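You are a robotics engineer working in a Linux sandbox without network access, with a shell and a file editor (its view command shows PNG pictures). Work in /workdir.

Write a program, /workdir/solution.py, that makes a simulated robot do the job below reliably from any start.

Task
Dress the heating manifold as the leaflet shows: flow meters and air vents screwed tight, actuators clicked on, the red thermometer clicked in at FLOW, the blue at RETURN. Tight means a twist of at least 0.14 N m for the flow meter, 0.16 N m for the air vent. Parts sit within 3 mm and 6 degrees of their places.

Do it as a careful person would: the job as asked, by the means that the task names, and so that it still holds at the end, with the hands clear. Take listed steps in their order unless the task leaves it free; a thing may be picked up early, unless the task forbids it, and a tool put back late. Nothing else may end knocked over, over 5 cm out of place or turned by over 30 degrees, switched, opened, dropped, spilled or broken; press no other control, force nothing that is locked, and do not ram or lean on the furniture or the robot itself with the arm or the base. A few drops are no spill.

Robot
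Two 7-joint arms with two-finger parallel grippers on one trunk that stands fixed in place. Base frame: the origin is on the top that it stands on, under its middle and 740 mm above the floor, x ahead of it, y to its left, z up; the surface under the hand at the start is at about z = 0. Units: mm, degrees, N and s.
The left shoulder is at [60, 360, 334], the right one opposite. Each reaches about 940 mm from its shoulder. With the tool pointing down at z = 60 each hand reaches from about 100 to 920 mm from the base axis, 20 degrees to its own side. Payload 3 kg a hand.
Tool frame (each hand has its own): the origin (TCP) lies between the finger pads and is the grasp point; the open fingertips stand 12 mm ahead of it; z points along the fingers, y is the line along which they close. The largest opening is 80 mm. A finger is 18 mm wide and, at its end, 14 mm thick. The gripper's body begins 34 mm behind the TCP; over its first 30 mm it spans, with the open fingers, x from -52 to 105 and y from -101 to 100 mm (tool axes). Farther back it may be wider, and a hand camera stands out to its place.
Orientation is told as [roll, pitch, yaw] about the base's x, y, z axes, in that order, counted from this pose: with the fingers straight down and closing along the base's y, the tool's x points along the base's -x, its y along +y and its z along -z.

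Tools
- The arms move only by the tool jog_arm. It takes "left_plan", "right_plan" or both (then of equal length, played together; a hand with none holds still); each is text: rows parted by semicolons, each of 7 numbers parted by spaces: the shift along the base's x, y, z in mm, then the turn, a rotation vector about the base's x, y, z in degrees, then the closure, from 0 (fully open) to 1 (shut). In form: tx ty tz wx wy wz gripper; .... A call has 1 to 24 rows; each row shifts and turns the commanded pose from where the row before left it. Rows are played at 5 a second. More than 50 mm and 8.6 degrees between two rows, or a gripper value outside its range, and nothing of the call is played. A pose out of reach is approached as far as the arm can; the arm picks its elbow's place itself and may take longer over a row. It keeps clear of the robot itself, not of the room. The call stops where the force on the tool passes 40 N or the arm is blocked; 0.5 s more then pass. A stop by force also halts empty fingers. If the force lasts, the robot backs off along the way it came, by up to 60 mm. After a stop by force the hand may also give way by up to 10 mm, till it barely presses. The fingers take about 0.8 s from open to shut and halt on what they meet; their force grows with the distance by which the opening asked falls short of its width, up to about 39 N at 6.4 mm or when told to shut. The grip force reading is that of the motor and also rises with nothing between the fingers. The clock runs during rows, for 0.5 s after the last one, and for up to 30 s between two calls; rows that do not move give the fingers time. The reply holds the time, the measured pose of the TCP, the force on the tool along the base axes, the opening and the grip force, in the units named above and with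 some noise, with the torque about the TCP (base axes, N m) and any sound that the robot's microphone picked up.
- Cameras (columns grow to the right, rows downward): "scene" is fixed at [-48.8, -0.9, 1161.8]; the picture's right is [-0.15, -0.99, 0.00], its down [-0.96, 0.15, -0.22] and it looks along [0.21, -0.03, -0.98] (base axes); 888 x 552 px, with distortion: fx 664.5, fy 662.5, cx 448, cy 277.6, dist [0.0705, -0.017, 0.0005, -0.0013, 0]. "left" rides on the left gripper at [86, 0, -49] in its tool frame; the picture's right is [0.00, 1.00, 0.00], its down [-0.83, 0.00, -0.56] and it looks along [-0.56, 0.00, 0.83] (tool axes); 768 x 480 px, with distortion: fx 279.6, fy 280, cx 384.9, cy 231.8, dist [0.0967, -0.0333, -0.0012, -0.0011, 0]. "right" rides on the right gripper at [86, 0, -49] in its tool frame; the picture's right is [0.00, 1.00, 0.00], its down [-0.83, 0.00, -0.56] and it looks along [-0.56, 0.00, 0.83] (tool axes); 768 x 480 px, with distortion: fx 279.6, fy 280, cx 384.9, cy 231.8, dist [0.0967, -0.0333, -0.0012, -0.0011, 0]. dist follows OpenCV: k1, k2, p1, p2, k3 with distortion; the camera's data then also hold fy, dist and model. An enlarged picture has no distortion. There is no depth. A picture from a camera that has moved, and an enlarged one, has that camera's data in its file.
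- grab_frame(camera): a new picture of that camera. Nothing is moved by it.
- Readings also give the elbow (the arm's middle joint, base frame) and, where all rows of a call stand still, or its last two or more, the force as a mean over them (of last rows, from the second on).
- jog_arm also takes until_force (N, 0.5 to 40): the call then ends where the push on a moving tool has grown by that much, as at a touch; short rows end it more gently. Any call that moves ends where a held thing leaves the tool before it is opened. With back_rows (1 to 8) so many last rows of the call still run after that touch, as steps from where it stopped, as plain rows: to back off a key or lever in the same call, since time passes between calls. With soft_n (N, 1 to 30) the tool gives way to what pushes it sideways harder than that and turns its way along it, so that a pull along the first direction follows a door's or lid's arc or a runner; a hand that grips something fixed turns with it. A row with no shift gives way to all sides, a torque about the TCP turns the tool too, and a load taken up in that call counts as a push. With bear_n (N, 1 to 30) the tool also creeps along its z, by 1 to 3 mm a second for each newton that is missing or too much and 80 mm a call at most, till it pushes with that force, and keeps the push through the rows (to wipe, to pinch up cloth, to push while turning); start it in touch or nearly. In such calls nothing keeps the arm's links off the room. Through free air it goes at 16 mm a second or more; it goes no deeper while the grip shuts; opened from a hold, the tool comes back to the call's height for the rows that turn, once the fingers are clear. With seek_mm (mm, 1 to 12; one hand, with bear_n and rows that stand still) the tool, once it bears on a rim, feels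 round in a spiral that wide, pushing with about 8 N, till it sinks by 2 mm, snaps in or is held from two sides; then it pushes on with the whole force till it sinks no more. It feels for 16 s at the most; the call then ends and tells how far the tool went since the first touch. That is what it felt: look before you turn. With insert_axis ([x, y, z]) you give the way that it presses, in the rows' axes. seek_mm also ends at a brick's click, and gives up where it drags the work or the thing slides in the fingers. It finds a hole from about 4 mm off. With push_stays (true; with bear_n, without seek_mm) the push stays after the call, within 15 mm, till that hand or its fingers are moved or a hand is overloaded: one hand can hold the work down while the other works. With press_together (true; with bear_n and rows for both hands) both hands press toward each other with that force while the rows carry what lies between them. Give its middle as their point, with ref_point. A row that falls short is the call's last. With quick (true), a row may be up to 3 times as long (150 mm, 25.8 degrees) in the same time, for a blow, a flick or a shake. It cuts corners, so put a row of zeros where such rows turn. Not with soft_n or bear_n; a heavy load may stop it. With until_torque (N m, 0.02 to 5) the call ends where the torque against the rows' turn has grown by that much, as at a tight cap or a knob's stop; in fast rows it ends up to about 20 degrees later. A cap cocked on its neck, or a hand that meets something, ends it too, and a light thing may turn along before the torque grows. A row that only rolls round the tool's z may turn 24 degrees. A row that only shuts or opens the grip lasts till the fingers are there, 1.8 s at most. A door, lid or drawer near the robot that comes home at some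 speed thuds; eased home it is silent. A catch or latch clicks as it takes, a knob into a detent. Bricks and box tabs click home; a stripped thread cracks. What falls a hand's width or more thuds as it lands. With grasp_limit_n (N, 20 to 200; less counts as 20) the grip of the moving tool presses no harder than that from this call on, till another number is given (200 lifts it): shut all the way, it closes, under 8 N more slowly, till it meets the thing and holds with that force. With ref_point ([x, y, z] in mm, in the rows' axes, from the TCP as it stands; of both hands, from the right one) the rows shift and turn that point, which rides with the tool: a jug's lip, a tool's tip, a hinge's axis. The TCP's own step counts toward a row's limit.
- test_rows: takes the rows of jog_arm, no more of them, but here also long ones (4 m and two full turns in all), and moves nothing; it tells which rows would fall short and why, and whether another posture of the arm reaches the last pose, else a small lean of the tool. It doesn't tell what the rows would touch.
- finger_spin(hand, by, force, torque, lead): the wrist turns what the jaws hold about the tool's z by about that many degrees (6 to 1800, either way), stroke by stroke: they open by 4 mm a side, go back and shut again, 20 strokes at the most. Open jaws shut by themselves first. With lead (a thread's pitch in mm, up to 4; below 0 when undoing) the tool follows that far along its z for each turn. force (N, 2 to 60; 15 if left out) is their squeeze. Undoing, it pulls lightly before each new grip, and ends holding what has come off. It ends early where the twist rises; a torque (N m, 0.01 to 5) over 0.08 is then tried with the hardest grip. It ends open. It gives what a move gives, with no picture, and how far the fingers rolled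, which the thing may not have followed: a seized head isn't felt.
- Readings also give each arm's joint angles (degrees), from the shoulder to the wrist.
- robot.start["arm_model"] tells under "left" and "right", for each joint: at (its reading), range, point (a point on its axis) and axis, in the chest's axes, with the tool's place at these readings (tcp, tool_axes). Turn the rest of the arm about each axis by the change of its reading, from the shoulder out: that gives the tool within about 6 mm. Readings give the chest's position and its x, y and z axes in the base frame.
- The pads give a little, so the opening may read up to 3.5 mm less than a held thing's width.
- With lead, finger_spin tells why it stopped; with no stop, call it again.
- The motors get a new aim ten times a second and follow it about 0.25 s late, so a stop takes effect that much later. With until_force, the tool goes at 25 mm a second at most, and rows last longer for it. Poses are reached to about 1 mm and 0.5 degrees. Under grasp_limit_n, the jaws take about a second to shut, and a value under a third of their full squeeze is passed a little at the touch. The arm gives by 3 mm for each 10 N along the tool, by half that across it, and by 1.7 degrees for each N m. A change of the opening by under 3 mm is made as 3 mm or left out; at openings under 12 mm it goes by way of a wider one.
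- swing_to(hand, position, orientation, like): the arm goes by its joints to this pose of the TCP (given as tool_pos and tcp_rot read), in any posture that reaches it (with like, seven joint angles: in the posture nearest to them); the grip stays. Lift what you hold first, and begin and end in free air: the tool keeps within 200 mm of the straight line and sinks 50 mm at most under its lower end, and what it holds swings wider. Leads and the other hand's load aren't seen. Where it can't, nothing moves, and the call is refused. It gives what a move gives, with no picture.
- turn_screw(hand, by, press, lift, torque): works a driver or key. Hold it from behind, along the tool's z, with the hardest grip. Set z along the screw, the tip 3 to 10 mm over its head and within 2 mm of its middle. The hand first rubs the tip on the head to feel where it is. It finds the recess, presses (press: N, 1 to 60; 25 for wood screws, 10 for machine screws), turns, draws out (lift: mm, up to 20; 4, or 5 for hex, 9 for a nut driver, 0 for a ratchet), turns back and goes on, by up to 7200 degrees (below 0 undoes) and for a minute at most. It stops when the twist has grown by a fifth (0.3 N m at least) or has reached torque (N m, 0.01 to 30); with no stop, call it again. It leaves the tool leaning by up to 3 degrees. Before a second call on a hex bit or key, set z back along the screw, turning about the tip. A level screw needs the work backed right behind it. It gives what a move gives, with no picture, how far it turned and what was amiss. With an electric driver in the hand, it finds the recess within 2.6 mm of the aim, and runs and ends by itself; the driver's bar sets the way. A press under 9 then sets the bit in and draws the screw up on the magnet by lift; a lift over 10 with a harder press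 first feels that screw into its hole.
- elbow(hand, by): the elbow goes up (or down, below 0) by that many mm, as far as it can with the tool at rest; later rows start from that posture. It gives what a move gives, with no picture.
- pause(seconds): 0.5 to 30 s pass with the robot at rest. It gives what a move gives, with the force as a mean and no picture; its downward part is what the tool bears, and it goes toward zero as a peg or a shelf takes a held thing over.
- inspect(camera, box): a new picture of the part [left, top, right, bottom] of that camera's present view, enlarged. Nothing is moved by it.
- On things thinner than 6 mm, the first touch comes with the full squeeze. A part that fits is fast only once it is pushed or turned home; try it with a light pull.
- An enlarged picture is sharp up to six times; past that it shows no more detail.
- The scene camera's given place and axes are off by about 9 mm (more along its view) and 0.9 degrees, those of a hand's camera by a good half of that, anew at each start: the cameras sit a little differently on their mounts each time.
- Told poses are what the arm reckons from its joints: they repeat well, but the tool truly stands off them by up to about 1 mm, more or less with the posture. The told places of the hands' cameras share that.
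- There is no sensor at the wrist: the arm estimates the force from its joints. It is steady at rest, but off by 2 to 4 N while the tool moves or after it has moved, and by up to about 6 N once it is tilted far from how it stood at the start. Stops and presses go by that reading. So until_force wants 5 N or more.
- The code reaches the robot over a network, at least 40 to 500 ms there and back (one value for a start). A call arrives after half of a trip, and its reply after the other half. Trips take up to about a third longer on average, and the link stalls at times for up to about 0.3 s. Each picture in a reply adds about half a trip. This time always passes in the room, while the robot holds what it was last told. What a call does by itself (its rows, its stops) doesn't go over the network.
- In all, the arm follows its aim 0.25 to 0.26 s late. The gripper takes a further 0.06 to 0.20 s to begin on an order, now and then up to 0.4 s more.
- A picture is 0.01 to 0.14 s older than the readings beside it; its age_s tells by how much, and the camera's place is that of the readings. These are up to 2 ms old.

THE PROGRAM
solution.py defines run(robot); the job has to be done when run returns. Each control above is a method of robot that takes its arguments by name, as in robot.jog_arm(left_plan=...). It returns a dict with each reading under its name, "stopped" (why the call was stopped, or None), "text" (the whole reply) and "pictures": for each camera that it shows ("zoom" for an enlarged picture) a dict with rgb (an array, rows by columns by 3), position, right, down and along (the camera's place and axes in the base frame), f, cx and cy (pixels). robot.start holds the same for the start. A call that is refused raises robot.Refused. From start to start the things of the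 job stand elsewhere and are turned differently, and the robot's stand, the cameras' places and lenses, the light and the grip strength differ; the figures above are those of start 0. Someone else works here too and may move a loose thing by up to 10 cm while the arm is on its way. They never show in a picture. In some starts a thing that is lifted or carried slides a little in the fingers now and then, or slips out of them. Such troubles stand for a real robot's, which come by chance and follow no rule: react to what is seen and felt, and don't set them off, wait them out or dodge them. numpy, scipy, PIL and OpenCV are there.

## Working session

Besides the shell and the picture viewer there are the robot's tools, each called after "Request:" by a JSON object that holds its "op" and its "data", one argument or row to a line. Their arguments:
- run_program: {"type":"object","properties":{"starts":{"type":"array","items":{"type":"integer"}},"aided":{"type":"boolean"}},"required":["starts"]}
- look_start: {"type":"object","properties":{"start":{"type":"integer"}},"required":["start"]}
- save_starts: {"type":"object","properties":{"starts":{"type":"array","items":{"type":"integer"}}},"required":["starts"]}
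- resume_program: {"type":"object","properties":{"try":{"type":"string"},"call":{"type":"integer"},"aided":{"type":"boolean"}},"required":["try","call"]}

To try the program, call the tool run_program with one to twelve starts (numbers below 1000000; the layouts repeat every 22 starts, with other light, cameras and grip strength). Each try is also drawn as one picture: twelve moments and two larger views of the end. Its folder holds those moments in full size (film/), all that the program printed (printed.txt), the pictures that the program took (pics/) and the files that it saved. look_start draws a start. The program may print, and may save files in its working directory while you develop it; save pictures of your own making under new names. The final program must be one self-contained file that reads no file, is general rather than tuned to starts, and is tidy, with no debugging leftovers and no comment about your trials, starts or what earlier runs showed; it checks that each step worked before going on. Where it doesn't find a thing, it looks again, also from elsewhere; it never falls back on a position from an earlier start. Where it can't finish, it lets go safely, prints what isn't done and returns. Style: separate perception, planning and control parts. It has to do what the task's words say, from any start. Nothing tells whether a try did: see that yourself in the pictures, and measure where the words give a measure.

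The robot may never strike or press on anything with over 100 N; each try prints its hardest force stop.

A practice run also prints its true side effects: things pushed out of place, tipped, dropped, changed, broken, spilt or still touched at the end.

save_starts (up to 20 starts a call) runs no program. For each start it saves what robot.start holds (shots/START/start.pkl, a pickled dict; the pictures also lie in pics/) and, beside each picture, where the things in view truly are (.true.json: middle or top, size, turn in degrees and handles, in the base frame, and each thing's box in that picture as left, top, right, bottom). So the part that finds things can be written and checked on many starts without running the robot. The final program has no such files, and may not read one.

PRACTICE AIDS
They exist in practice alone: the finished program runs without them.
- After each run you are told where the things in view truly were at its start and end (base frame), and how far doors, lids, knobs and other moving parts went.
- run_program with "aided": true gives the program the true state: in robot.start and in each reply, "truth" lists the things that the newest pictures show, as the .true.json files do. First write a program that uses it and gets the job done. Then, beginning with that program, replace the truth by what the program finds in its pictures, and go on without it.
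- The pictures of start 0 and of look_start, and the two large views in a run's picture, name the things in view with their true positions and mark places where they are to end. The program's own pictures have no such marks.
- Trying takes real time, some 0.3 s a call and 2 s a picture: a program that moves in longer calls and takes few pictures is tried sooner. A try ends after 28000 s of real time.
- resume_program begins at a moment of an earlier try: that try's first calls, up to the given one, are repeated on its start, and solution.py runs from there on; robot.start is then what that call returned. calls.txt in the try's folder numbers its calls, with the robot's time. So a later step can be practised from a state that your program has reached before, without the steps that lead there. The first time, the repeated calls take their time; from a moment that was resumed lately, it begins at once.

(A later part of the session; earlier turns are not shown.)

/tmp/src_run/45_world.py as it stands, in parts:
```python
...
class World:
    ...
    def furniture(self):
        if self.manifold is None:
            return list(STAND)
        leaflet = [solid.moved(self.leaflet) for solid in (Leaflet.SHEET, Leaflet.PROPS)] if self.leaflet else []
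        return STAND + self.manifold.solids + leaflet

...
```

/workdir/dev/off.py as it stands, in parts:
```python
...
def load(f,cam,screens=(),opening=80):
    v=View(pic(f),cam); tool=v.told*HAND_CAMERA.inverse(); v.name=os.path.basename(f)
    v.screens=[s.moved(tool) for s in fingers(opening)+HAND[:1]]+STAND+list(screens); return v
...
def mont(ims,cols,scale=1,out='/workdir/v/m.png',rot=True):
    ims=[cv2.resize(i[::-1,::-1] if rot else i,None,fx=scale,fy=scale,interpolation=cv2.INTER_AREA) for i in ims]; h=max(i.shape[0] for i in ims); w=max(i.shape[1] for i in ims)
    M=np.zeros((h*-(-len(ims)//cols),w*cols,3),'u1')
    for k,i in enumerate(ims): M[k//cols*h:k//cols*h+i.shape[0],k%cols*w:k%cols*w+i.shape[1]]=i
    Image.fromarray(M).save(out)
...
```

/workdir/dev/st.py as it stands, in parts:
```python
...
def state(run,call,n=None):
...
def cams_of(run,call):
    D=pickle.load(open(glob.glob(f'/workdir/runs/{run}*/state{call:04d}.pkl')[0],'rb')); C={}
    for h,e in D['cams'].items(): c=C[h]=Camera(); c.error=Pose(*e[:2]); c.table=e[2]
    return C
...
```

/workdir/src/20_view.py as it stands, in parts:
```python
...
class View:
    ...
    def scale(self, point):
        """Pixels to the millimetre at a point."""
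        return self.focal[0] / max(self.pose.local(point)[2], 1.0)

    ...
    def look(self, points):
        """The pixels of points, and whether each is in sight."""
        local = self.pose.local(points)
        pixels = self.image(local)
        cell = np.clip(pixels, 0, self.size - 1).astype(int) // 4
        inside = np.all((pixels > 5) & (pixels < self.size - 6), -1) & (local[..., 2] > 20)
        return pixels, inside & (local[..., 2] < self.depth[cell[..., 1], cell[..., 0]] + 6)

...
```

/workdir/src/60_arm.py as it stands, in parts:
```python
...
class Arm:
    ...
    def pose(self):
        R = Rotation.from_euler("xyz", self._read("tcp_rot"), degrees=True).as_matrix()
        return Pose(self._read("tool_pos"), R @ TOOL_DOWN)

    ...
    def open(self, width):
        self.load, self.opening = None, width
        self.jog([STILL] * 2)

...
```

```bash
cd /workdir && export OMP_NUM_THREADS=1 OPENBLAS_NUM_THREADS=1 && dev/L 064_start97 1001 1010 | cut -c1-250; cat > /tmp/r4.py <<'E'
exec(open('/workdir/dev/st.py').read())
run='064_start97'; w,A=state(run,1063); C=cams_of(run,1063)
d=glob.glob(f'/workdir/runs/{run}*')[0]
calls=[(int(l.split()[0]),l.split()[-1]) for l in open(d+'/calls.txt') if l.split() and l.split()[-1] in('inspect','grab_frame')]
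print([c for c in calls if 1014<c[0]<1080])
ims=[cv2.imread(d+'/o1069_resting.jpg')[::-1,::-1,::-1]]
fs=sorted((f for f in glob.glob(d+'/pics/*.png') if '/000_' not in f),key=lambda f:int(os.path.basename(f).split('_')[0]))
P=np.array([[211,408,26.]])
for f,(c,k) in zip(fs,calls):
    if 1014<c<1080 and k=='grab_frame':
        v=load(f,C[f[:-4].split('_')[-1]],w.furniture(),50); px,seen=v.look(P)
        if seen[0]:
            x,y=px[0].astype(int); r=int(60*v.scale(P[0]))+10
            crop=np.pad(v.rgb,((200,200),(200,200),(0,0)))[y+200-r:y+200+r,x+200-r:x+200+r]; ims.append(cv2.resize((255*(crop/255.)**.7).astype('u1'),(330,330),interpolation=cv2.INTER_CUBIC)); print(c,f[-14:],v.pose.p.round(),round(v.scale(P[0]),2))
ims[0]=cv2.resize(ims[0],(528,330))
mont(ims,3)
E
python3 /tmp/r4.py
```

```text
[1001]   locate_resting actuator d=[-2.5  0.2  0. ] ang=0.0 s=0.81
[1002]   jog_arm l  t=2049 [ 278.5 -401.6   95. ] F [ 1.2  1.6 -2.7] w 55.0 q7 -48.0 T -0.23 
[1003] * jog_arm l {'until_force': 14} t=2052 [ 278.1 -401.6   38. ] F [-0.1  0.1  0.8] w 55.0 q7 -48.5 T -0.25 
[1004] * jog_arm l {'grasp_limit_n': 200} t=2053 [ 278.1 -401.6   38.2] F [-0.1  0.3  0.8] w 40.3 q7 -48.5 T -0.24 
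[1005] * jog_arm l {'until_force': 22} t=2057 [ 278.  -401.8  103.1] F [ 0.6  2.  -3.4] w 40.3 q7 -48.1 T -0.16 
[1006]   swing_to l  t=2058 [ 444.3 -254.4  237.7] F [ 0.   1.8 -1.3] w 40.3 q7 -34.0 T -0.18 
[1007] * swing_to l  t=2061 [449.5 276.7 384.3] F [ 2.6  0.5 -1.1] w 0.0 q7 -1.6 T -0.12 heard: thud, thud | stopped (left hand): the held thing left the tool
[1007] TROUBLE the actuator slipped out of the fingers
[1008]   jog_arm l  t=2063 [449.5 276.6 384.3] F [ 2.6  0.6 -1.1] w 55.4 q7 -1.6 T -0.11 
[1009]   swing_to l  t=2064 [453.9 270.5 175.9] F [ 2.3 -0.2  0.5] w 55.4 q7 -27.8 T -0.2 
[1010]   jog_arm l  t=2065 [453.9 270.9 175.9] F [1.7 0.7 0.5] w 55.4 q7 -27.7 T -0.22 
[(1017, 'grab_frame'), (1020, 'grab_frame'), (1023, 'grab_frame'), (1026, 'grab_frame'), (1029, 'grab_frame'), (1030, 'inspect'), (1033, 'grab_frame'), (1034, 'inspect'), (1037, 'grab_frame'), (1038, 'inspect'), (1042, 'grab_frame'), (1045, 'grab_frame'), (1048, 'grab_frame'), (1051, 'grab_frame'), (1054, 'grab_frame'), (1055, 'inspect'), (1058, 'grab_frame'), (1059, 'inspect'), (1062, 'grab_frame'), (1063, 'inspect'), (1069, 'inspect'), (1073, 'grab_frame'), (1078, 'grab_frame')]
1020 /1076_left.png [242. 270. 321.] 0.97
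1029 /1085_left.png [ 268. -204.  288.] 0.7
1058 1114_right.png [ 257. -208.  291.] 0.7
1073 /1129_left.png [307. 622. 315.] 0.75
1078 /1134_left.png [235. 121. 394.] 0.6
```

View /workdir/v/m.png

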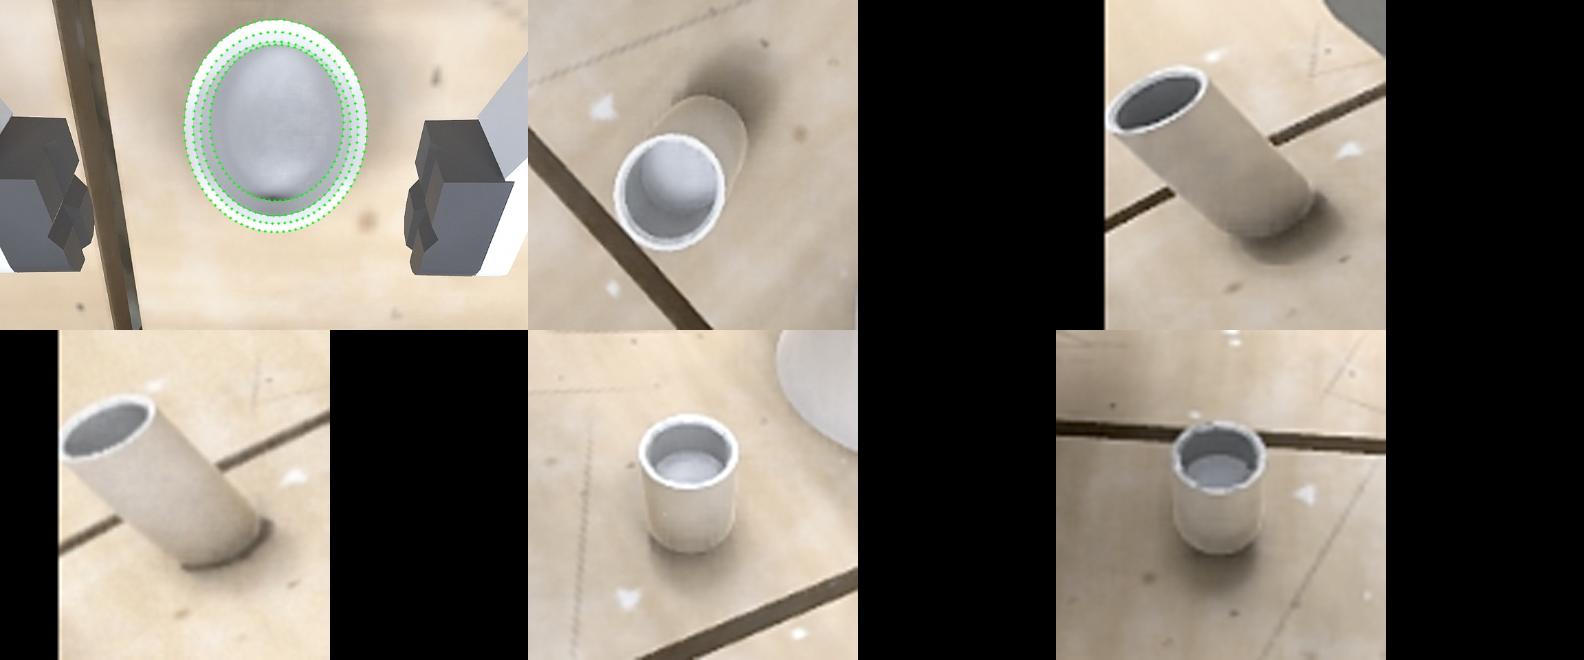

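```bash
cd /workdir && wc -l src/*.py && cat src/00_head.py src/10_shapes.py
```

```text
   178 src/00_head.py
   231 src/10_shapes.py
   265 src/20_view.py
   198 src/30_find.py
    84 src/40_chain.py
   243 src/45_world.py
   537 src/50_plan.py
   200 src/60_arm.py
   167 src/70_crew.py
   310 src/75_handling.py
    84 src/80_job.py
  2497 total
"""Dresses a floor heating manifold with two arms, in the order of its leaflet.

Sections: geometry, what the things look like, perception, planning, control, the job.
Lengths are in mm and angles in degrees, in the robot's base frame unless a name says otherwise.
"""
import copy
import itertools
import re
from contextlib import suppress
from dataclasses import dataclass, replace
from functools import cache, cached_property

import cv2
import numpy as np
from scipy.optimize import least_squares
from scipy.spatial.transform import Rotation

# ======================================================================================
# Geometry
# ======================================================================================

EX, EY, UP = np.eye(3)
HANDS = ("left", "right")
TOOL_DOWN = np.diag([-1.0, 1.0, -1.0])


def unit(v):
    v = np.asarray(v, float)
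    return v / np.maximum(np.linalg.norm(v, axis=-1, keepdims=True), 1e-12)


def turn(vector):
    """Rotation matrix of a rotation vector."""
    return cv2.Rodrigues(np.radians(np.asarray(vector, float)))[0]


def turns(axis, angles):
    """Rotation matrices about one axis, one for each angle."""
    cross, angles = np.cross(np.eye(3), axis), np.radians(angles)[:, None, None]
    return np.eye(3) + np.sin(angles) * cross + (1 - np.cos(angles)) * (cross @ cross)


def angle_about(axis, a, b):
    """The angle by which a has to turn about an axis to face the way of b."""
    return np.degrees(np.arctan2(np.cross(a, b) @ axis, np.sum(a * b, -1) - (a @ axis) * (b @ axis)))


def turn_vector(matrix):
    return np.degrees(Rotation.from_matrix(matrix).as_rotvec())


def angle_between(a, b):
    return float(np.degrees(np.arccos(np.clip(unit(a) @ unit(b), -1, 1))))


def turn_onto(a, b):
    """The shortest rotation that takes direction a to direction b."""
    return turn(unit(np.cross(a, b)) * angle_between(a, b))


def direction(heading, tilt=90.0):
    """Unit vector that leans by tilt from the vertical toward heading."""
    h, t = np.radians([heading, tilt])
    return np.array([np.sin(t) * np.cos(h), np.sin(t) * np.sin(h), np.cos(t)])


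def heading_of(v):
    return float(np.degrees(np.arctan2(v[1], v[0])))


def ramp(x, low, high):
    """0 at low, 1 at high and linear between them."""
    return np.clip((x - low) / (high - low), 0, 1)


def grid(*axes):
    """All combinations of the given values, one to a row."""
    return np.stack(np.meshgrid(*axes, indexing="ij"), -1).reshape(-1, len(axes)).astype(float)


def span(half, step):
    return np.linspace(-half, half, 2 * int(np.ceil(half / step)) + 1)


class Pose:
    """A rigid placement. The z axis of a part runs from its foot to its top."""

    def __init__(self, p, R=np.eye(3)):
        self.p, self.R = np.array(p, float), np.array(R, float)

    @classmethod
    def along(cls, p, axis):
        side = unit(np.cross(EY if abs(axis[1]) < 0.9 else EX, axis))
        return cls(p, np.column_stack([side, np.cross(axis, side), axis]))

    @property
    def axis(self):
        return self.R[:, 2]

    def at(self, height):
        return self.p + height * self.axis

    def __call__(self, points):
        return np.asarray(points, float) @ self.R.T + self.p

    def local(self, points):
        return (np.asarray(points, float) - self.p) @ self.R

    def __mul__(self, other):
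        return Pose(self(other.p), self.R @ other.R)

    def inverse(self):
        return Pose(-self.p @ self.R, self.R.T)

    def shifted(self, by):
        return Pose(self.p + by, self.R)

    def turned(self, R, about):
        return Pose(about + R @ (self.p - about), R @ self.R)

    def offset_to(self, other):
        """The shift and the rotation vector that lead to another pose."""
        return np.r_[other.p - self.p, turn_vector(other.R @ self.R.T)]

    def is_near(self, other, distance, angle):
        return np.linalg.norm(other.p - self.p) < distance and np.linalg.norm(self.offset_to(other)[3:]) < angle


class Solid:
    """A box, or a cylinder round its z axis, given by its middle and its half sizes."""

    def __init__(self, pose, half, cylinder=False):
        self.pose, self.half, self.cylinder = pose, np.array(half, float), cylinder

    @classmethod
    def box(cls, x, y, z):
        low, high = np.transpose([x, y, z])
        return cls(Pose((low + high) / 2), (high - low) / 2)

    @classmethod
    def rod(cls, a, b, radius):
        a, b = np.array(a, float), np.array(b, float)
        return cls(Pose.along((a + b) / 2, unit(b - a)), [radius, radius, np.linalg.norm(b - a) / 2], True)

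    def moved(self, pose):
        return Solid(pose * self.pose, self.half, self.cylinder)

    def distance(self, points):
        """How far each point lies outside; negative inside."""
        x, y, z = np.abs(self.pose.local(points)).T
        if self.cylinder:
            over = np.array([np.hypot(x, y) - self.half[0], z - self.half[2]])
        else:
            over = np.array([x, y, z]) - self.half[:, None]
        return np.sqrt(np.sum(np.maximum(over, 0) ** 2, 0)) + np.minimum(over.max(0), 0)

    def surface(self, spacing):
        points = grid(*(span(half, spacing) for half in self.half))
        scale = np.abs(points) / self.half
        if self.cylinder:
            points[:, :2] = unit(points[:, :2]) * self.half[0] * scale[:, :2].max(1, keepdims=True)
        return self.pose(points[scale.max(1) > 0.999])

    def first_hit(self, origin, rays):
        """How far along each ray the solid begins; infinite where the ray misses it."""
        start, rays = self.pose.local(origin), rays @ self.pose.R + 1e-9
        ends = (np.array([-self.half, self.half])[:, None] - start) / rays
        enter, leave = ends.min(0), ends.max(0)
        if self.cylinder:
            flat = np.sum(rays[:, :2] ** 2, 1)
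            middle = -(rays[:, :2] @ start[:2]) / flat
            chord = middle ** 2 + (self.half[0] ** 2 - start[:2] @ start[:2]) / flat
            chord = np.sign(chord) * np.sqrt(np.abs(chord))
            enter[:, :2], leave[:, :2] = (middle - chord)[:, None], (middle + chord)[:, None]
        enter, leave = enter.max(1), leave.min(1)
        return np.where((enter < leave) & (leave > 0), enter, np.inf)


# ======================================================================================
# What the things look like
# ======================================================================================

BRASS, RED, BLUE, PALE, PLAIN = range(5)


class Lathe:
    """A solid of revolution. Its outline lists (radius, height, colour of the face that follows),
    from the underside outward, up the wall and inward across the top."""

    CELL = 0.2

    def __init__(self, outline):
        self.rh = np.array([corner[:2] for corner in outline], float)
        self.colours = np.array([corner[2] for corner in outline])
        self.radius, self.height = self.rh.max(0)
        self.core = np.zeros((int(self.height / self.CELL) + 8, int(self.radius / self.CELL) + 8), np.uint8)
        cv2.fillPoly(self.core, [np.int32(np.round(self.rh / self.CELL + [0, 3]))], 1)
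        self.core = cv2.erode(self.core, np.ones((3, 3), np.uint8))
        self.step = np.roll(self.rh, -1, 0) - self.rh
        self.length = np.linalg.norm(self.step, axis=1)
        self.normal = unit(self.step[:, ::-1] * [1, -1])

    def middle(self, pose):
        return pose.at(self.height / 2)

    def _in_sight(self, points, eye):
        """Which points the solid itself does not hide; all in its own frame."""
        reach = np.arange(0.8, np.hypot(self.height, 2 * self.radius), 1.3)
        probe = points[:, None] + unit(eye - points)[:, None] * reach[:, None]
        col = np.clip(np.hypot(probe[..., 0], probe[..., 1]) / self.CELL + 0.5, 0, self.core.shape[1] - 1)
        row = np.clip(probe[..., 2] / self.CELL + 3.5, 0, self.core.shape[0] - 1)
        return ~self.core[row.astype(int), col.astype(int)].any(1)

    @staticmethod
    def _points(r, h, phi):
        return np.stack(np.broadcast_arrays(r * np.cos(phi), r * np.sin(phi), h), -1).reshape(-1, 3)

    def edges(self, pose, eye, spacing):
        """Points and tangents of the rims and the silhouette that are seen from eye."""
        eye = pose.local(eye)
        toward, away = np.arctan2(eye[1], eye[0]), max(np.hypot(*eye[:2]), 1e-6)
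        points, tangents = [], []
        for (r, h), (dr, dh), (nr, nh), length in zip(self.rh, self.step, self.normal, self.length):
            if r > 0:
                count = max(8, int(2 * np.pi * r / spacing))
                phi = toward + 2 * np.pi * np.arange(count) / count
                points.append(self._points(r, h, phi))
                tangents.append(self._points(1.0, 0.0, phi + np.pi / 2))
            grazing = (nr * r - nh * (eye[2] - h)) / (nr * away) if nr > 0.1 else 2
            if abs(grazing) < 1 and r + dr > 0:
                count = max(1, int(length / spacing))
                t = (np.arange(count) + 0.5) / count
                for phi in toward + np.arccos(grazing) * np.array([1, -1]):
                    points.append(self._points(r + t * dr, h + t * dh, phi))
                    tangents.append(self._points(np.full(count, dr / length), dh / length, phi))
        points, tangents = np.vstack(points), np.vstack(tangents)
        seen = self._in_sight(points, eye)
        return pose(points[seen]), tangents[seen] @ pose.R.T

    def skin(self, pose, eye, spacing):
        """Points on the coloured faces that are seen from eye, their colours and their apparent areas."""
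        eye = pose.local(eye)
        points, colours, areas = [], [], []
        for (r, h), (dr, dh), (nr, nh), length, colour in zip(self.rh, self.step, self.normal, self.length,
                                                              self.colours):
            if colour == PLAIN or r + dr / 2 <= 0:
                continue
            rows, count = max(1, int(length / spacing)), max(8, int(2 * np.pi * (r + dr / 2) / spacing))
            t, phi = grid((np.arange(rows) + 0.5) / rows, 2 * np.pi * np.arange(count) / count).T
            face = self._points(r + t * dr, h + t * dh, phi)
            facing = np.sum(self._points(nr, nh, phi) * unit(eye - face), 1)
            front = facing > 0.25
            points.append(face[front])
            colours.append(np.full(front.sum(), colour))
            areas.append((facing * length / rows * 2 * np.pi * (r + t * dr) / count)[front])
        points = np.vstack(points)
        seen = self._in_sight(points, eye)
        return pose(points[seen]), np.concatenate(colours)[seen], np.concatenate(areas)[seen]


class Kind(Lathe):
    """One sort of part. Besides standing on its foot it may rest with its axis at the given tilts, the likeliest first.
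    It is searched for by its marks: a colour, the height at which there is most of it and its radius there."""

    def __init__(self, name, count, outline, hull, marks, tilts):
        super().__init__(outline)
        self.name, self.count, self.marks, self.tilts = name, count, marks, tilts
        self.grey = marks[0][0] == PALE
        self.solids = [Solid.rod(low * UP, high * UP, radius) for radius, low, high in hull]

    def resting(self, place, heading=0.0, tilt=0.0):
        """The pose with the middle of the part over a place, and its lowest point at the level of that place."""
        axis = direction(heading, tilt)
        foot = np.array(place, float) - axis * self.height / 2
        foot[2] = place[2] + np.max(self.rh @ [np.hypot(*axis[:2]), -axis[2]])
        return Pose.along(foot, axis)

    def settled(self, tilt):
        """The tilt at which the part comes to rest when it is let go at a tilt."""
        return min((0.0, *self.tilts), key=lambda rest: abs(rest - tilt))


def thermometer(name, colour):
    return Kind(name, 1, [(0, 0, PLAIN), (4, 0, PALE), (4, 18, colour), (20, 18, colour), (20, 30.5, colour),
                          (18.5, 32, colour), (16.5, 32, PALE), (0, 32, PLAIN)],
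                hull=[(4, 0, 18), (20, 18, 32)], marks=[(colour, 28, 20)], tilts=(48.4, 90.0, 180.0))


METER = Kind("flow meter", 4, [(0, 12, PLAIN), (8.5, 12, PLAIN), (8.5, 0, BRASS), (12, 0, BRASS), (12, 20, BRASS),
                               (10, 22, BRASS), (8, 22, PALE), (8, 34.7, PLAIN), (8, 38, PALE), (8, 54, PALE),
                               (6, 56, PALE), (0, 56, PLAIN)],
             hull=[(12, 0, 22), (8, 22, 56)], marks=[(BRASS, 11, 12)], tilts=(96.7,))
VENT = Kind("air vent", 2, [(0, 12, PLAIN), (9, 12, PLAIN), (9, 0, BRASS), (13.5, 0, BRASS), (13.5, 14, BRASS),
                            (16, 16.3, BRASS), (16, 42, BRASS), (13, 46, BRASS), (5, 46, PLAIN), (5, 54, PLAIN),
                            (0, 54, PLAIN)],
            hull=[(16, 0, 46), (5, 46, 54)], marks=[(BRASS, 24, 16)], tilts=(90.0,))
COLLAR = Kind("locking collar", 4, [(12.6, 0, PLAIN), (17, 0, RED), (17, 16, RED), (13.8, 16, RED), (12.6, 14.8, RED)],
              hull=[(17, 0, 16)], marks=[(RED, 12, 17)], tilts=(90.0,))
RING = Kind("adapter ring", 4, [(12.4, 0, PLAIN), (16.5, 0, PALE), (16.5, 11, PALE), (13.4, 11, PALE),
                                (12.4, 10, PALE)],
            hull=[(16.5, 0, 11)], marks=[(PALE, 8, 16.5)], tilts=(90.0,))
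ACTUATOR = Kind("actuator", 4, [(0, 19, PLAIN), (17, 19, PLAIN), (17, 1.5, PLAIN), (18.5, 0, PALE), (20.5, 0, PALE),
                                (20.5, 46, PALE), (18, 50, PALE), (10.3, 50, BLUE), (10.3, 53, BLUE), (0, 53, PLAIN)],
                hull=[(20.5, 0, 50), (10, 50, 53)], marks=[(PALE, 25, 20.5), (BLUE, 52, 6)], tilts=(90.0, 180.0))
DIALS = RED_DIAL, BLUE_DIAL = thermometer("red thermometer", RED), thermometer("blue thermometer", BLUE)
SCREWED, CLICKED = (METER, VENT), (ACTUATOR, *DIALS)
KINDS = (METER, VENT, COLLAR, RED_DIAL, BLUE_DIAL, RING, ACTUATOR)


def stud(radius, height, chamfer):
    return Lathe([(0, 0, PLAIN), (radius, 0, BRASS), (radius, height - chamfer, BRASS),
                  (radius - chamfer, height, BRASS), (0, height, PLAIN)])


class Manifold:
    """The manifold and what stands with it, in a frame on the table under the first RETURN valve."""

    BAR, FLOW, RETURN = 66.5, 90.0, 0.0
    BOARD, RACK = Solid.box((-41, 131), (-255, 110), (-50, 10)), Solid.box((164, 194), (-42, 62), (-50, 24))
    CIRCUITS, VENT_END, WELL_END = (0.0, -50.0, -100.0, -150.0), -215.0, 69.0
    METER_STUD, VENT_STUD, VALVE = stud(7.75, 10.4, 1), stud(8.5, 10.4, 1), stud(12, 12.5, 1.5)
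    WELL = Lathe([(4.4, 0, PLAIN), (9, 0, BRASS), (9, 19.6, BRASS), (5.85, 19.6, PLAIN), (4.4, 18.2, PLAIN)])
    MIDDLE = np.array([45.0, -70.0, BAR])

    def __init__(self, pose):
        self.pose = pose

    def on_bar(self, bar, y, height=0.0):
        return self.pose * Pose([bar, y, self.BAR + height])

    @property
    def fittings(self):
        """The turned brass fittings on the bars, each with its pose."""
        rows = [(self.METER_STUD, self.FLOW, y) for y in self.CIRCUITS]
        rows += [(self.VALVE, self.RETURN, y) for y in self.CIRCUITS]
        for bar in (self.FLOW, self.RETURN):
            rows += [(self.VENT_STUD, bar, self.VENT_END), (self.WELL, bar, self.WELL_END)]
        return [(shape, self.on_bar(bar, y)) for shape, bar, y in rows]

    @cached_property
    def bars(self):
        """The bars and their ball valves, with the room under them."""
        return [solid.moved(self.pose) for bar in (self.FLOW, self.RETURN)
                for solid in (Solid.box((bar - 16, bar + 16), (-238, 101), (10, self.BAR)),
                              Solid.box((bar - 19, bar + 19), (40, 101), (10, self.BAR - 2)))]

    @cached_property
    def solids(self):
        """Bars, brackets, board, the thermometers' rack, the two walls of the corner and the next workplace."""
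        brackets = [Solid.box((-24, 114), (y - 8, y + 8), (10, 34)) for y in (32, -182)]
        bounds = [Solid.box((451, 900), (-900, 1500), (-50, 2000)), Solid.box((-900, 900), (-1200, -671), (-50, 2000)),
                  Solid.box((-400, 460), (790, 1500), (-50, 300))]
        return self.bars + [solid.moved(self.pose) for solid in (*brackets, self.BOARD, self.RACK, *bounds)]

    def ground(self, point):
        """The place under a point where a part would rest: on the board, in a hole of the rack or on the table."""
        local = self.pose.local([[*point[:2], 0]])
        level = 10.0 if self.BOARD.distance(local)[0] < 0 else 6.0 if self.RACK.distance(local)[0] < 0 else 0.0
        return np.array([*point[:2], level])

    def on_table(self, points):
        """Which points lie over the table between the robot's stand and the walls."""
        x, y, _ = np.moveaxis(self.pose.local(points), -1, 0)
        return (points[..., 0] > -20) & (x < 456) & (y > -676) & (y < 780)


class Leaflet:
    """The sloping sheet and its props, in a frame at the middle of its foot with z up the slope."""

    width, height = 420.0, 308.0
    USUAL = Pose([234, -44, 0], turn(30 * EY))
    SHEET = Solid.box((-2, 6), (-width / 2 - 5, width / 2 + 5), (-10, height + 4))
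    PROPS = Solid.box((0, 150), (-width / 2 + 75, width / 2 - 75), (-90, height))
    ANYWHERE = Solid.box((-20, 150), (-365, 365), (-90, height + 15))
    FOOT, RULES = grid([0], span(width / 2 - 10, 15), [0]), grid([0], [-201, 0, 201], np.arange(15, 90, 8))


# The gripper in its tool frame, and the robot's own stand in the base frame.
HAND_CAMERA = Pose([86, 0, -49], np.column_stack([EY, unit([-0.827, 0, -0.562]), unit([-0.562, 0, 0.827])]))
HAND = [Solid.box((-21, 21), (-101, 101), (-108, -34)), Solid.box((-52, -21), (-23, 23), (-82, -45)),
        Solid.box((-12, 12), (-7, 17), (-29, -4)).moved(HAND_CAMERA), Solid.rod([21, 0, -96], [88, 0, -68], 9),
        Solid.rod([0, 0, -108], [0, 0, -210], 50)]
STAND = [Solid.rod([0, 0, -50], [0, 0, 60], 48), Solid.box((-60, 65), (-24, 24), (60, 130)),
         Solid.rod([0, 0, 130], [0, 0, 1300], 30),
         *(solid.moved(Pose([60, y, 0])) for y in (360, -360)
           for solid in (Solid.box((-155, 28), (-95, 95), (-50, 20)), Solid.box((-155, 0), (-75, 75), (0, 130)),
                         Solid.rod(-50 * UP, 70 * UP, 74), Solid.rod(70 * UP, 400 * UP, 64)))]
# Balls that cover an arm from the elbow to the hand: a joint, the way from its point along its own axis and along
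# the next one (after the last, the tool's y), and a radius. The forearm ends in a blade that stands out to one side.
ARM = np.array([(2, -60, 0, 60), (3, -57, 0, 58), (3, 0, 0, 58), (3, 57, 0, 58), (4, -324, 0, 58), (4, -275, 0, 60),
                (4, -220, 0, 58), (4, -145, 12, 52), (4, -70, 8, 54), (4, 0, 0, 55), (4, -180, 48, 45),
                (4, -125, 70, 46), (4, -65, 82, 46), (4, 0, 80, 53), (4, 0, 40, 56), (6, -141, 0, 52),
                (6, -107, 0, 50), (6, -25, 55, 32), (6, -25, -55, 32)])
# The room into which the robot does not let an elbow go, that behind its stand to which no way leads a wrist,
# and that round the arms' bases which it bars to a hand.
TRUNK = Solid.rod(200 * UP, 1300 * UP, 76)
BEHIND = Solid.box((-900, -40), (-130, 130), (0, 430))
KEEP_OUT = [Solid.rod([60, y, -50], [60, y, top], radius)
            for y in (360, -360) for top, radius in ((175, 101), (440, 95))]


def fingers(opening):
    half = opening / 2
    return [Solid.box((-x, x), sorted((side * half, side * (half + thick))), z)
            for side in (1, -1)
            for x, thick, z in ((9, 15, (-6, 12)), (10, 18, (-14, -6)), (10, 22, (-23, -14)), (11, 27, (-34, -23)))]
```

```bash
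cd /workdir && cat src/20_view.py
```

```text
# ======================================================================================
# Perception
# ======================================================================================


class Camera:
    """What is learnt about a hand camera: its error on the mount and the colour that the table has for it."""

    def __init__(self):
        self.error = Pose(np.zeros(3))
        self.table = None


class View:
    """One picture, the camera's place and the known solids that may hide things in it."""

    def __init__(self, picture, camera, screens=()):
        self.rgb, self.camera, self.screens = picture["rgb"], camera, list(screens)
        axes = np.transpose([picture["right"], picture["down"], picture["along"]])
        self.told = Pose(picture["position"], Rotation.from_matrix(axes).as_matrix())
        self.focal = np.array([picture["f"], picture.get("fy", picture["f"])])
        self.centre = np.array([picture["cx"], picture["cy"]])
        self.lens = np.array(picture.get("dist", np.zeros(5)), float)
        self.size = np.array(self.rgb.shape[1::-1])
        self.smoothed = {}

    @property
    def pose(self):
        return self.told * self.camera.error

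    def image(self, local):
        """Pixels of points that are given in the camera's frame."""
        depth = np.maximum(local[..., 2], 1.0)
        x, y = local[..., 0] / depth, local[..., 1] / depth
        k1, k2, p1, p2, k3 = self.lens
        r2 = np.minimum(x * x + y * y, 2.6)
        gain = 1 + r2 * (k1 + r2 * (k2 + r2 * k3))
        bent = [x * gain + 2 * p1 * x * y + p2 * (r2 + 2 * x * x), y * gain + 2 * p2 * x * y + p1 * (r2 + 2 * y * y)]
        return np.stack(bent, -1) * self.focal + self.centre

    def rays(self, pixels):
        matrix = np.array([[self.focal[0], 0, self.centre[0]], [0, self.focal[1], self.centre[1]], [0, 0, 1]])
        flat = cv2.undistortPoints(np.reshape(pixels, (-1, 1, 2)).astype(float), matrix, self.lens)[:, 0]
        return np.c_[flat, np.ones(len(flat))] @ self.pose.R.T

    def on_level(self, pixels, z):
        rays = self.rays(pixels)
        return self.pose.p + rays * ((z - self.pose.p[2]) / np.minimum(rays[:, 2:], -1e-6))

    def scale(self, point):
        """Pixels to the millimetre at a point."""
        return self.focal[0] / max(self.pose.local(point)[2], 1.0)

    def behind(self, solids):
        """The same picture, with more things that may hide parts of it."""
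        view = copy.copy(self)
        view.screens = self.screens + list(solids)
        vars(view).pop("depth", None)
        return view

    @cached_property
    def depth(self):
        """How far the sight is free, at every fourth pixel."""
        columns, rows = (np.arange(2, size, 4) for size in self.size)
        rays, free = self.rays(grid(rows, columns)[:, ::-1]), np.full(len(rows) * len(columns), 1e4)
        for solid in self.screens:
            free = np.minimum(free, solid.first_hit(self.pose.p, rays))
        return cv2.erode(free.reshape(len(rows), -1).astype(np.float32), np.ones((3, 3)))

    def look(self, points):
        """The pixels of points, and whether each is in sight."""
        local = self.pose.local(points)
        pixels = self.image(local)
        cell = np.clip(pixels, 0, self.size - 1).astype(int) // 4
        inside = np.all((pixels > 5) & (pixels < self.size - 6), -1) & (local[..., 2] > 20)
        return pixels, inside & (local[..., 2] < self.depth[cell[..., 1], cell[..., 0]] + 6)

    def tones(self, blur):
        """Logarithms of brightness, of red over green and of green over blue."""
        blur = round(max(blur, 0.6) * 2) / 2
        if blur not in self.smoothed:
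            mix = np.array([[0.2, 0.4, 0.1], [1, -1, 0], [0, 1, -1]], np.float32)
            self.smoothed[blur] = cv2.GaussianBlur(np.log(self.rgb + np.float32(12)) @ mix.T, (0, 0), blur)
        return self.smoothed[blur]

    @cached_property
    def colours(self):
        """For each pixel, how much it looks like BRASS, RED, BLUE and PALE; the table is the reference."""
        red, yellow = np.moveaxis(self.tones(1)[..., 1:] - self.camera.table, -1, 0)
        is_red, is_blue = ramp(red - 0.3 * yellow, 0.2, 0.45), ramp(red + yellow, -0.7, -0.95)
        is_brass = ramp(yellow, 0.12, 0.35) * (1 - is_red)
        is_pale = ramp(red + yellow, -0.1, -0.25) * (1 - is_blue) * (1 - is_red)
        return np.dstack([is_brass, is_red, is_blue, is_pale]).astype(np.float32)


def sample(image, pixels):
    flat = pixels.reshape(-1, pixels.shape[-2], 2).astype(np.float32)
    values = cv2.remap(image, flat, None, cv2.INTER_LINEAR, borderMode=cv2.BORDER_REPLICATE)
    return values.reshape(*pixels.shape[:-1], -1)


def learn_table(camera, views):
    """Most of the ground in front of the robot is bare table."""
    ground = grid(np.arange(150, 600, 10), np.arange(-550, 550, 10), [0])
    tones = []
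    for view in views:
        pixels, seen = view.look(ground)
        tones.append(sample(view.tones(1), pixels)[seen, 1:])
    camera.table = np.median(np.vstack(tones), 0)


def across(view, points, tangents):
    """Unit vectors in the picture at right angles to an outline."""
    ahead, here = (view.image(view.pose.local(p)) for p in (points + 0.1 * tangents, points))
    return unit(ahead - here)[:, ::-1] * [1, -1]


def match_edges(view, shape, pose, reach):
    """Pairs points of a shape's outline with the nearest clear edges in the picture."""
    scale = view.scale(pose.at(shape.height / 2))
    points, tangents = shape.edges(pose, view.pose.p, max(1.0, 1.5 / scale))
    pixels, seen = view.look(points)
    if seen.sum() < 10:
        return None
    points, pixels, normals = points[seen], pixels[seen], across(view, points[seen], tangents[seen])
    reach = max(reach * scale, 1.0)
    steps = np.arange(-np.ceil(2 * reach) - 2, np.ceil(2 * reach) + 3) / 2
    line = pixels[:, None] + normals[:, None] * steps[:, None]
    beside = normals[:, None, ::-1] * [1, -1] * max(0.4 * scale, 0.7)
    tones = view.tones(min(0.4 * scale, 1.5))
    profile = sum(sample(tones, line + side * beside) for side in (-1, 0, 1)) / 3
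    slope = np.linalg.norm(profile[:, 2:] - profile[:, :-2], axis=2)
    before, here, after, steps = slope[:, :-2], slope[:, 1:-1], slope[:, 2:], steps[2:-2]
    merit = np.minimum(here, 0.3) * ((here > before) & (here >= after)) * np.exp(-(steps / reach) ** 2)
    best = np.arange(len(points)), merit.argmax(1)
    bend = np.minimum(before[best] - 2 * here[best] + after[best], -1e-9)
    found = pixels + normals * (steps[best[1]] + 0.25 * (before[best] - after[best]) / bend)[:, None]
    clear = merit[best] > 0.012
    return pose.local(points[clear]), normals[clear], found[clear], reach


def fit(arrange, spreads, reaches):
    """Finds the numbers with which outlines lie best on the edges in their pictures.

    arrange(numbers) lists (view, shape, pose); the numbers start at zero and are expected within spreads."""
    spreads, numbers = np.array(spreads, float), np.zeros(len(spreads))
    for reach in reaches:
        matches = [match_edges(*sighting, reach) for sighting in arrange(numbers)]

        def misses(trial):
            rows = [np.zeros(0)]
            for (view, _, pose), match in zip(arrange(trial), matches):
                if match:
                    points, normals, found, pixels = match
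                    rows.append(np.sum((view.image(view.pose.local(pose(points))) - found) * normals, 1) / pixels)
            return np.concatenate(rows) * 2.5

        miss = misses(numbers)
        slopes = np.column_stack([(misses(numbers + step) - miss) / 0.01 for step in np.diag(spreads) * 0.01])
        change = np.zeros(len(spreads))
        for _ in range(4):
            weighted = slopes.T / (1 + (miss + slopes @ change) ** 2) / 10
            change = -np.linalg.solve(weighted @ slopes + np.eye(len(change)), weighted @ miss + numbers / spreads)
        numbers = numbers + change * spreads
    return numbers


def flat_pose(x, y, heading):
    return Pose([x, y, 0], turn(heading * UP))


def find_manifold(views):
    """Slides the pattern of brass fittings and bare steel over the pictures."""
    plain = Manifold(Pose(-Manifold.MIDDLE * [1, 1, 0]))
    brass = np.array([pose.at(shape.height / 2) for shape, pose in plain.fittings])
    steel = plain.pose(grid([plain.RETURN, plain.FLOW], [25, -25, -75, -125, -185], [plain.BAR]))
    xs, ys = np.arange(0, 720, 3.0), np.arange(-600, 600, 3.0)
    maps = []
    for colour, level in ((BRASS, brass[0, 2]), (PALE, plain.BAR)):
        looks = [(view, *view.look(grid(xs, ys, [level]).reshape(len(xs), -1, 3))) for view in views]
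        total = sum(sample(view.colours, pixels)[..., colour] * seen for view, pixels, seen in looks)
        maps.append(cv2.GaussianBlur(total / (sum(seen for *_, seen in looks) + 0.1), (0, 0), 1.5).astype(np.float32))
    best = (0.0, None)
    for heading in span(60, 3):
        score = 1.0
        for image, points in zip(maps, (brass, steel)):
            shifts = np.round(flat_pose(0, 0, heading)(points)[:, :2] / 3).astype(int)
            score = score * sum(np.roll(image, -shift, (0, 1)) for shift in shifts) / len(shifts)
        i, j = np.unravel_index(score.argmax(), score.shape)
        if score[i, j] > best[0]:
            best = (score[i, j], flat_pose(xs[i], ys[j], heading) * plain.pose)
    return Manifold(best[1]) if best[0] > 0.3 else None


def align_view(view, manifold):
    """The shift of the manifold, over the table and toward the camera, with which its fittings look most like brass."""
    toward = unit(view.pose.p - manifold.pose(Manifold.MIDDLE))
    shifts = grid(span(24, 1.5), span(24, 1.5), span(30, 6)) @ np.array([EX, EY, toward])
    score = np.zeros(len(shifts))
    for shape, pose in manifold.fittings:
        points, _, areas = shape.skin(pose, view.pose.p, 4.0)
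        pixels = view.image(view.pose.local(points + shifts[:, None]))
        score += sample(view.colours, pixels)[..., BRASS] @ (areas * view.look(points)[1])
    return shifts[score.argmax()]


def outline_match(views, manifold):
    """How much of the fittings' outlines lies on edges of the pictures."""
    matches = [edge_match(view, shape, pose, IN_PLACE, 0.4)[0] for view in (view.behind([]) for view in views)
               for shape, pose in manifold.fittings if view.look(shape.middle(pose)[None])[1][0]]
    return sum(matches) / max(len(matches), 12)


def calibrate(camera, views, manifold):
    """Finds the error of one camera's mount together with the manifold's exact pose."""
    camera.error, feet = Pose(np.zeros(3)), np.array([pose.p for _, pose in manifold.fittings])
    views = [view for view in (view.behind([]) for view in views) if view.look(feet + 10 * UP)[1].sum() >= 8]
    targets = [unit(view.pose.local(feet + align_view(view, manifold))) for view in views]
    spreads = np.array([10, 10, 3, 8, 8, 12, 0.7, 0.7, 0.7])

    def arrange(numbers):
        camera.error = Pose(numbers[3:6], turn(numbers[6:]))
        return Manifold(manifold.pose * flat_pose(*numbers[:3]))

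    def misses(numbers):
        points = np.array([pose.p for _, pose in arrange(numbers).fittings])
        rows = [(unit(view.pose.local(points)) - target).ravel() * 100 for view, target in zip(views, targets)]
        return np.concatenate([*rows, numbers / spreads])

    def polish(rough):
        fresh = [view.behind([]) for view in views]

        def sightings(numbers):
            fittings = arrange(rough + numbers).fittings
            return [(view, shape, pose) for view in fresh for shape, pose in fittings]

        return rough + fit(sightings, spreads, (3, 2.5, 2, 1.5, 1, 0.7, 0.7))

    return arrange(polish(polish(least_squares(misses, np.zeros(len(spreads)), loss="soft_l1").x)))


def find_leaflet(views, manifold):
    """The leaflet stands behind the manifold, somewhat to one side. It is pale, and ruled down its middle and sides."""

    def mean_over(poses, points, image_of):
        looks = [(view, *view.look(np.array([pose(points) for pose in poses]))) for view in views]
        total = sum(sample(image_of(view), pixels)[..., 0] * seen for view, pixels, seen in looks)
        return np.mean(total / (sum(seen for *_, seen in looks) + 0.1), 1)

    def paleness(poses, points):
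        return mean_over(poses, points, lambda view: view.colours[..., PALE] - 0.5)

    def thin_lines(view):
        return np.minimum(cv2.morphologyEx(view.tones(0.6)[..., 0], cv2.MORPH_BLACKHAT, np.ones((5, 5))), 0.08)

    poses = [manifold.pose * Leaflet.USUAL * Pose(y * EY) for y in span(600, 2)]
    pale = paleness(poses, grid([0], [0], [10, 25, 40, 55]))
    pose = poses[np.convolve(pale, np.ones(int(Leaflet.width / 2)), "same").argmax()]
    poses = [pose.turned(turn(angle * UP), pose.p).shifted(x * EX) for x, angle in grid(span(30, 1), span(8, 0.4))]
    pose = poses[np.argmax(paleness(poses, Leaflet.FOOT + 3 * UP) - paleness(poses, Leaflet.FOOT - 3 * UP))]
    poses = [pose * Pose(y * EY) for y in span(25, 1)]
    return poses[mean_over(poses, Leaflet.RULES, thin_lines).argmax()]
```

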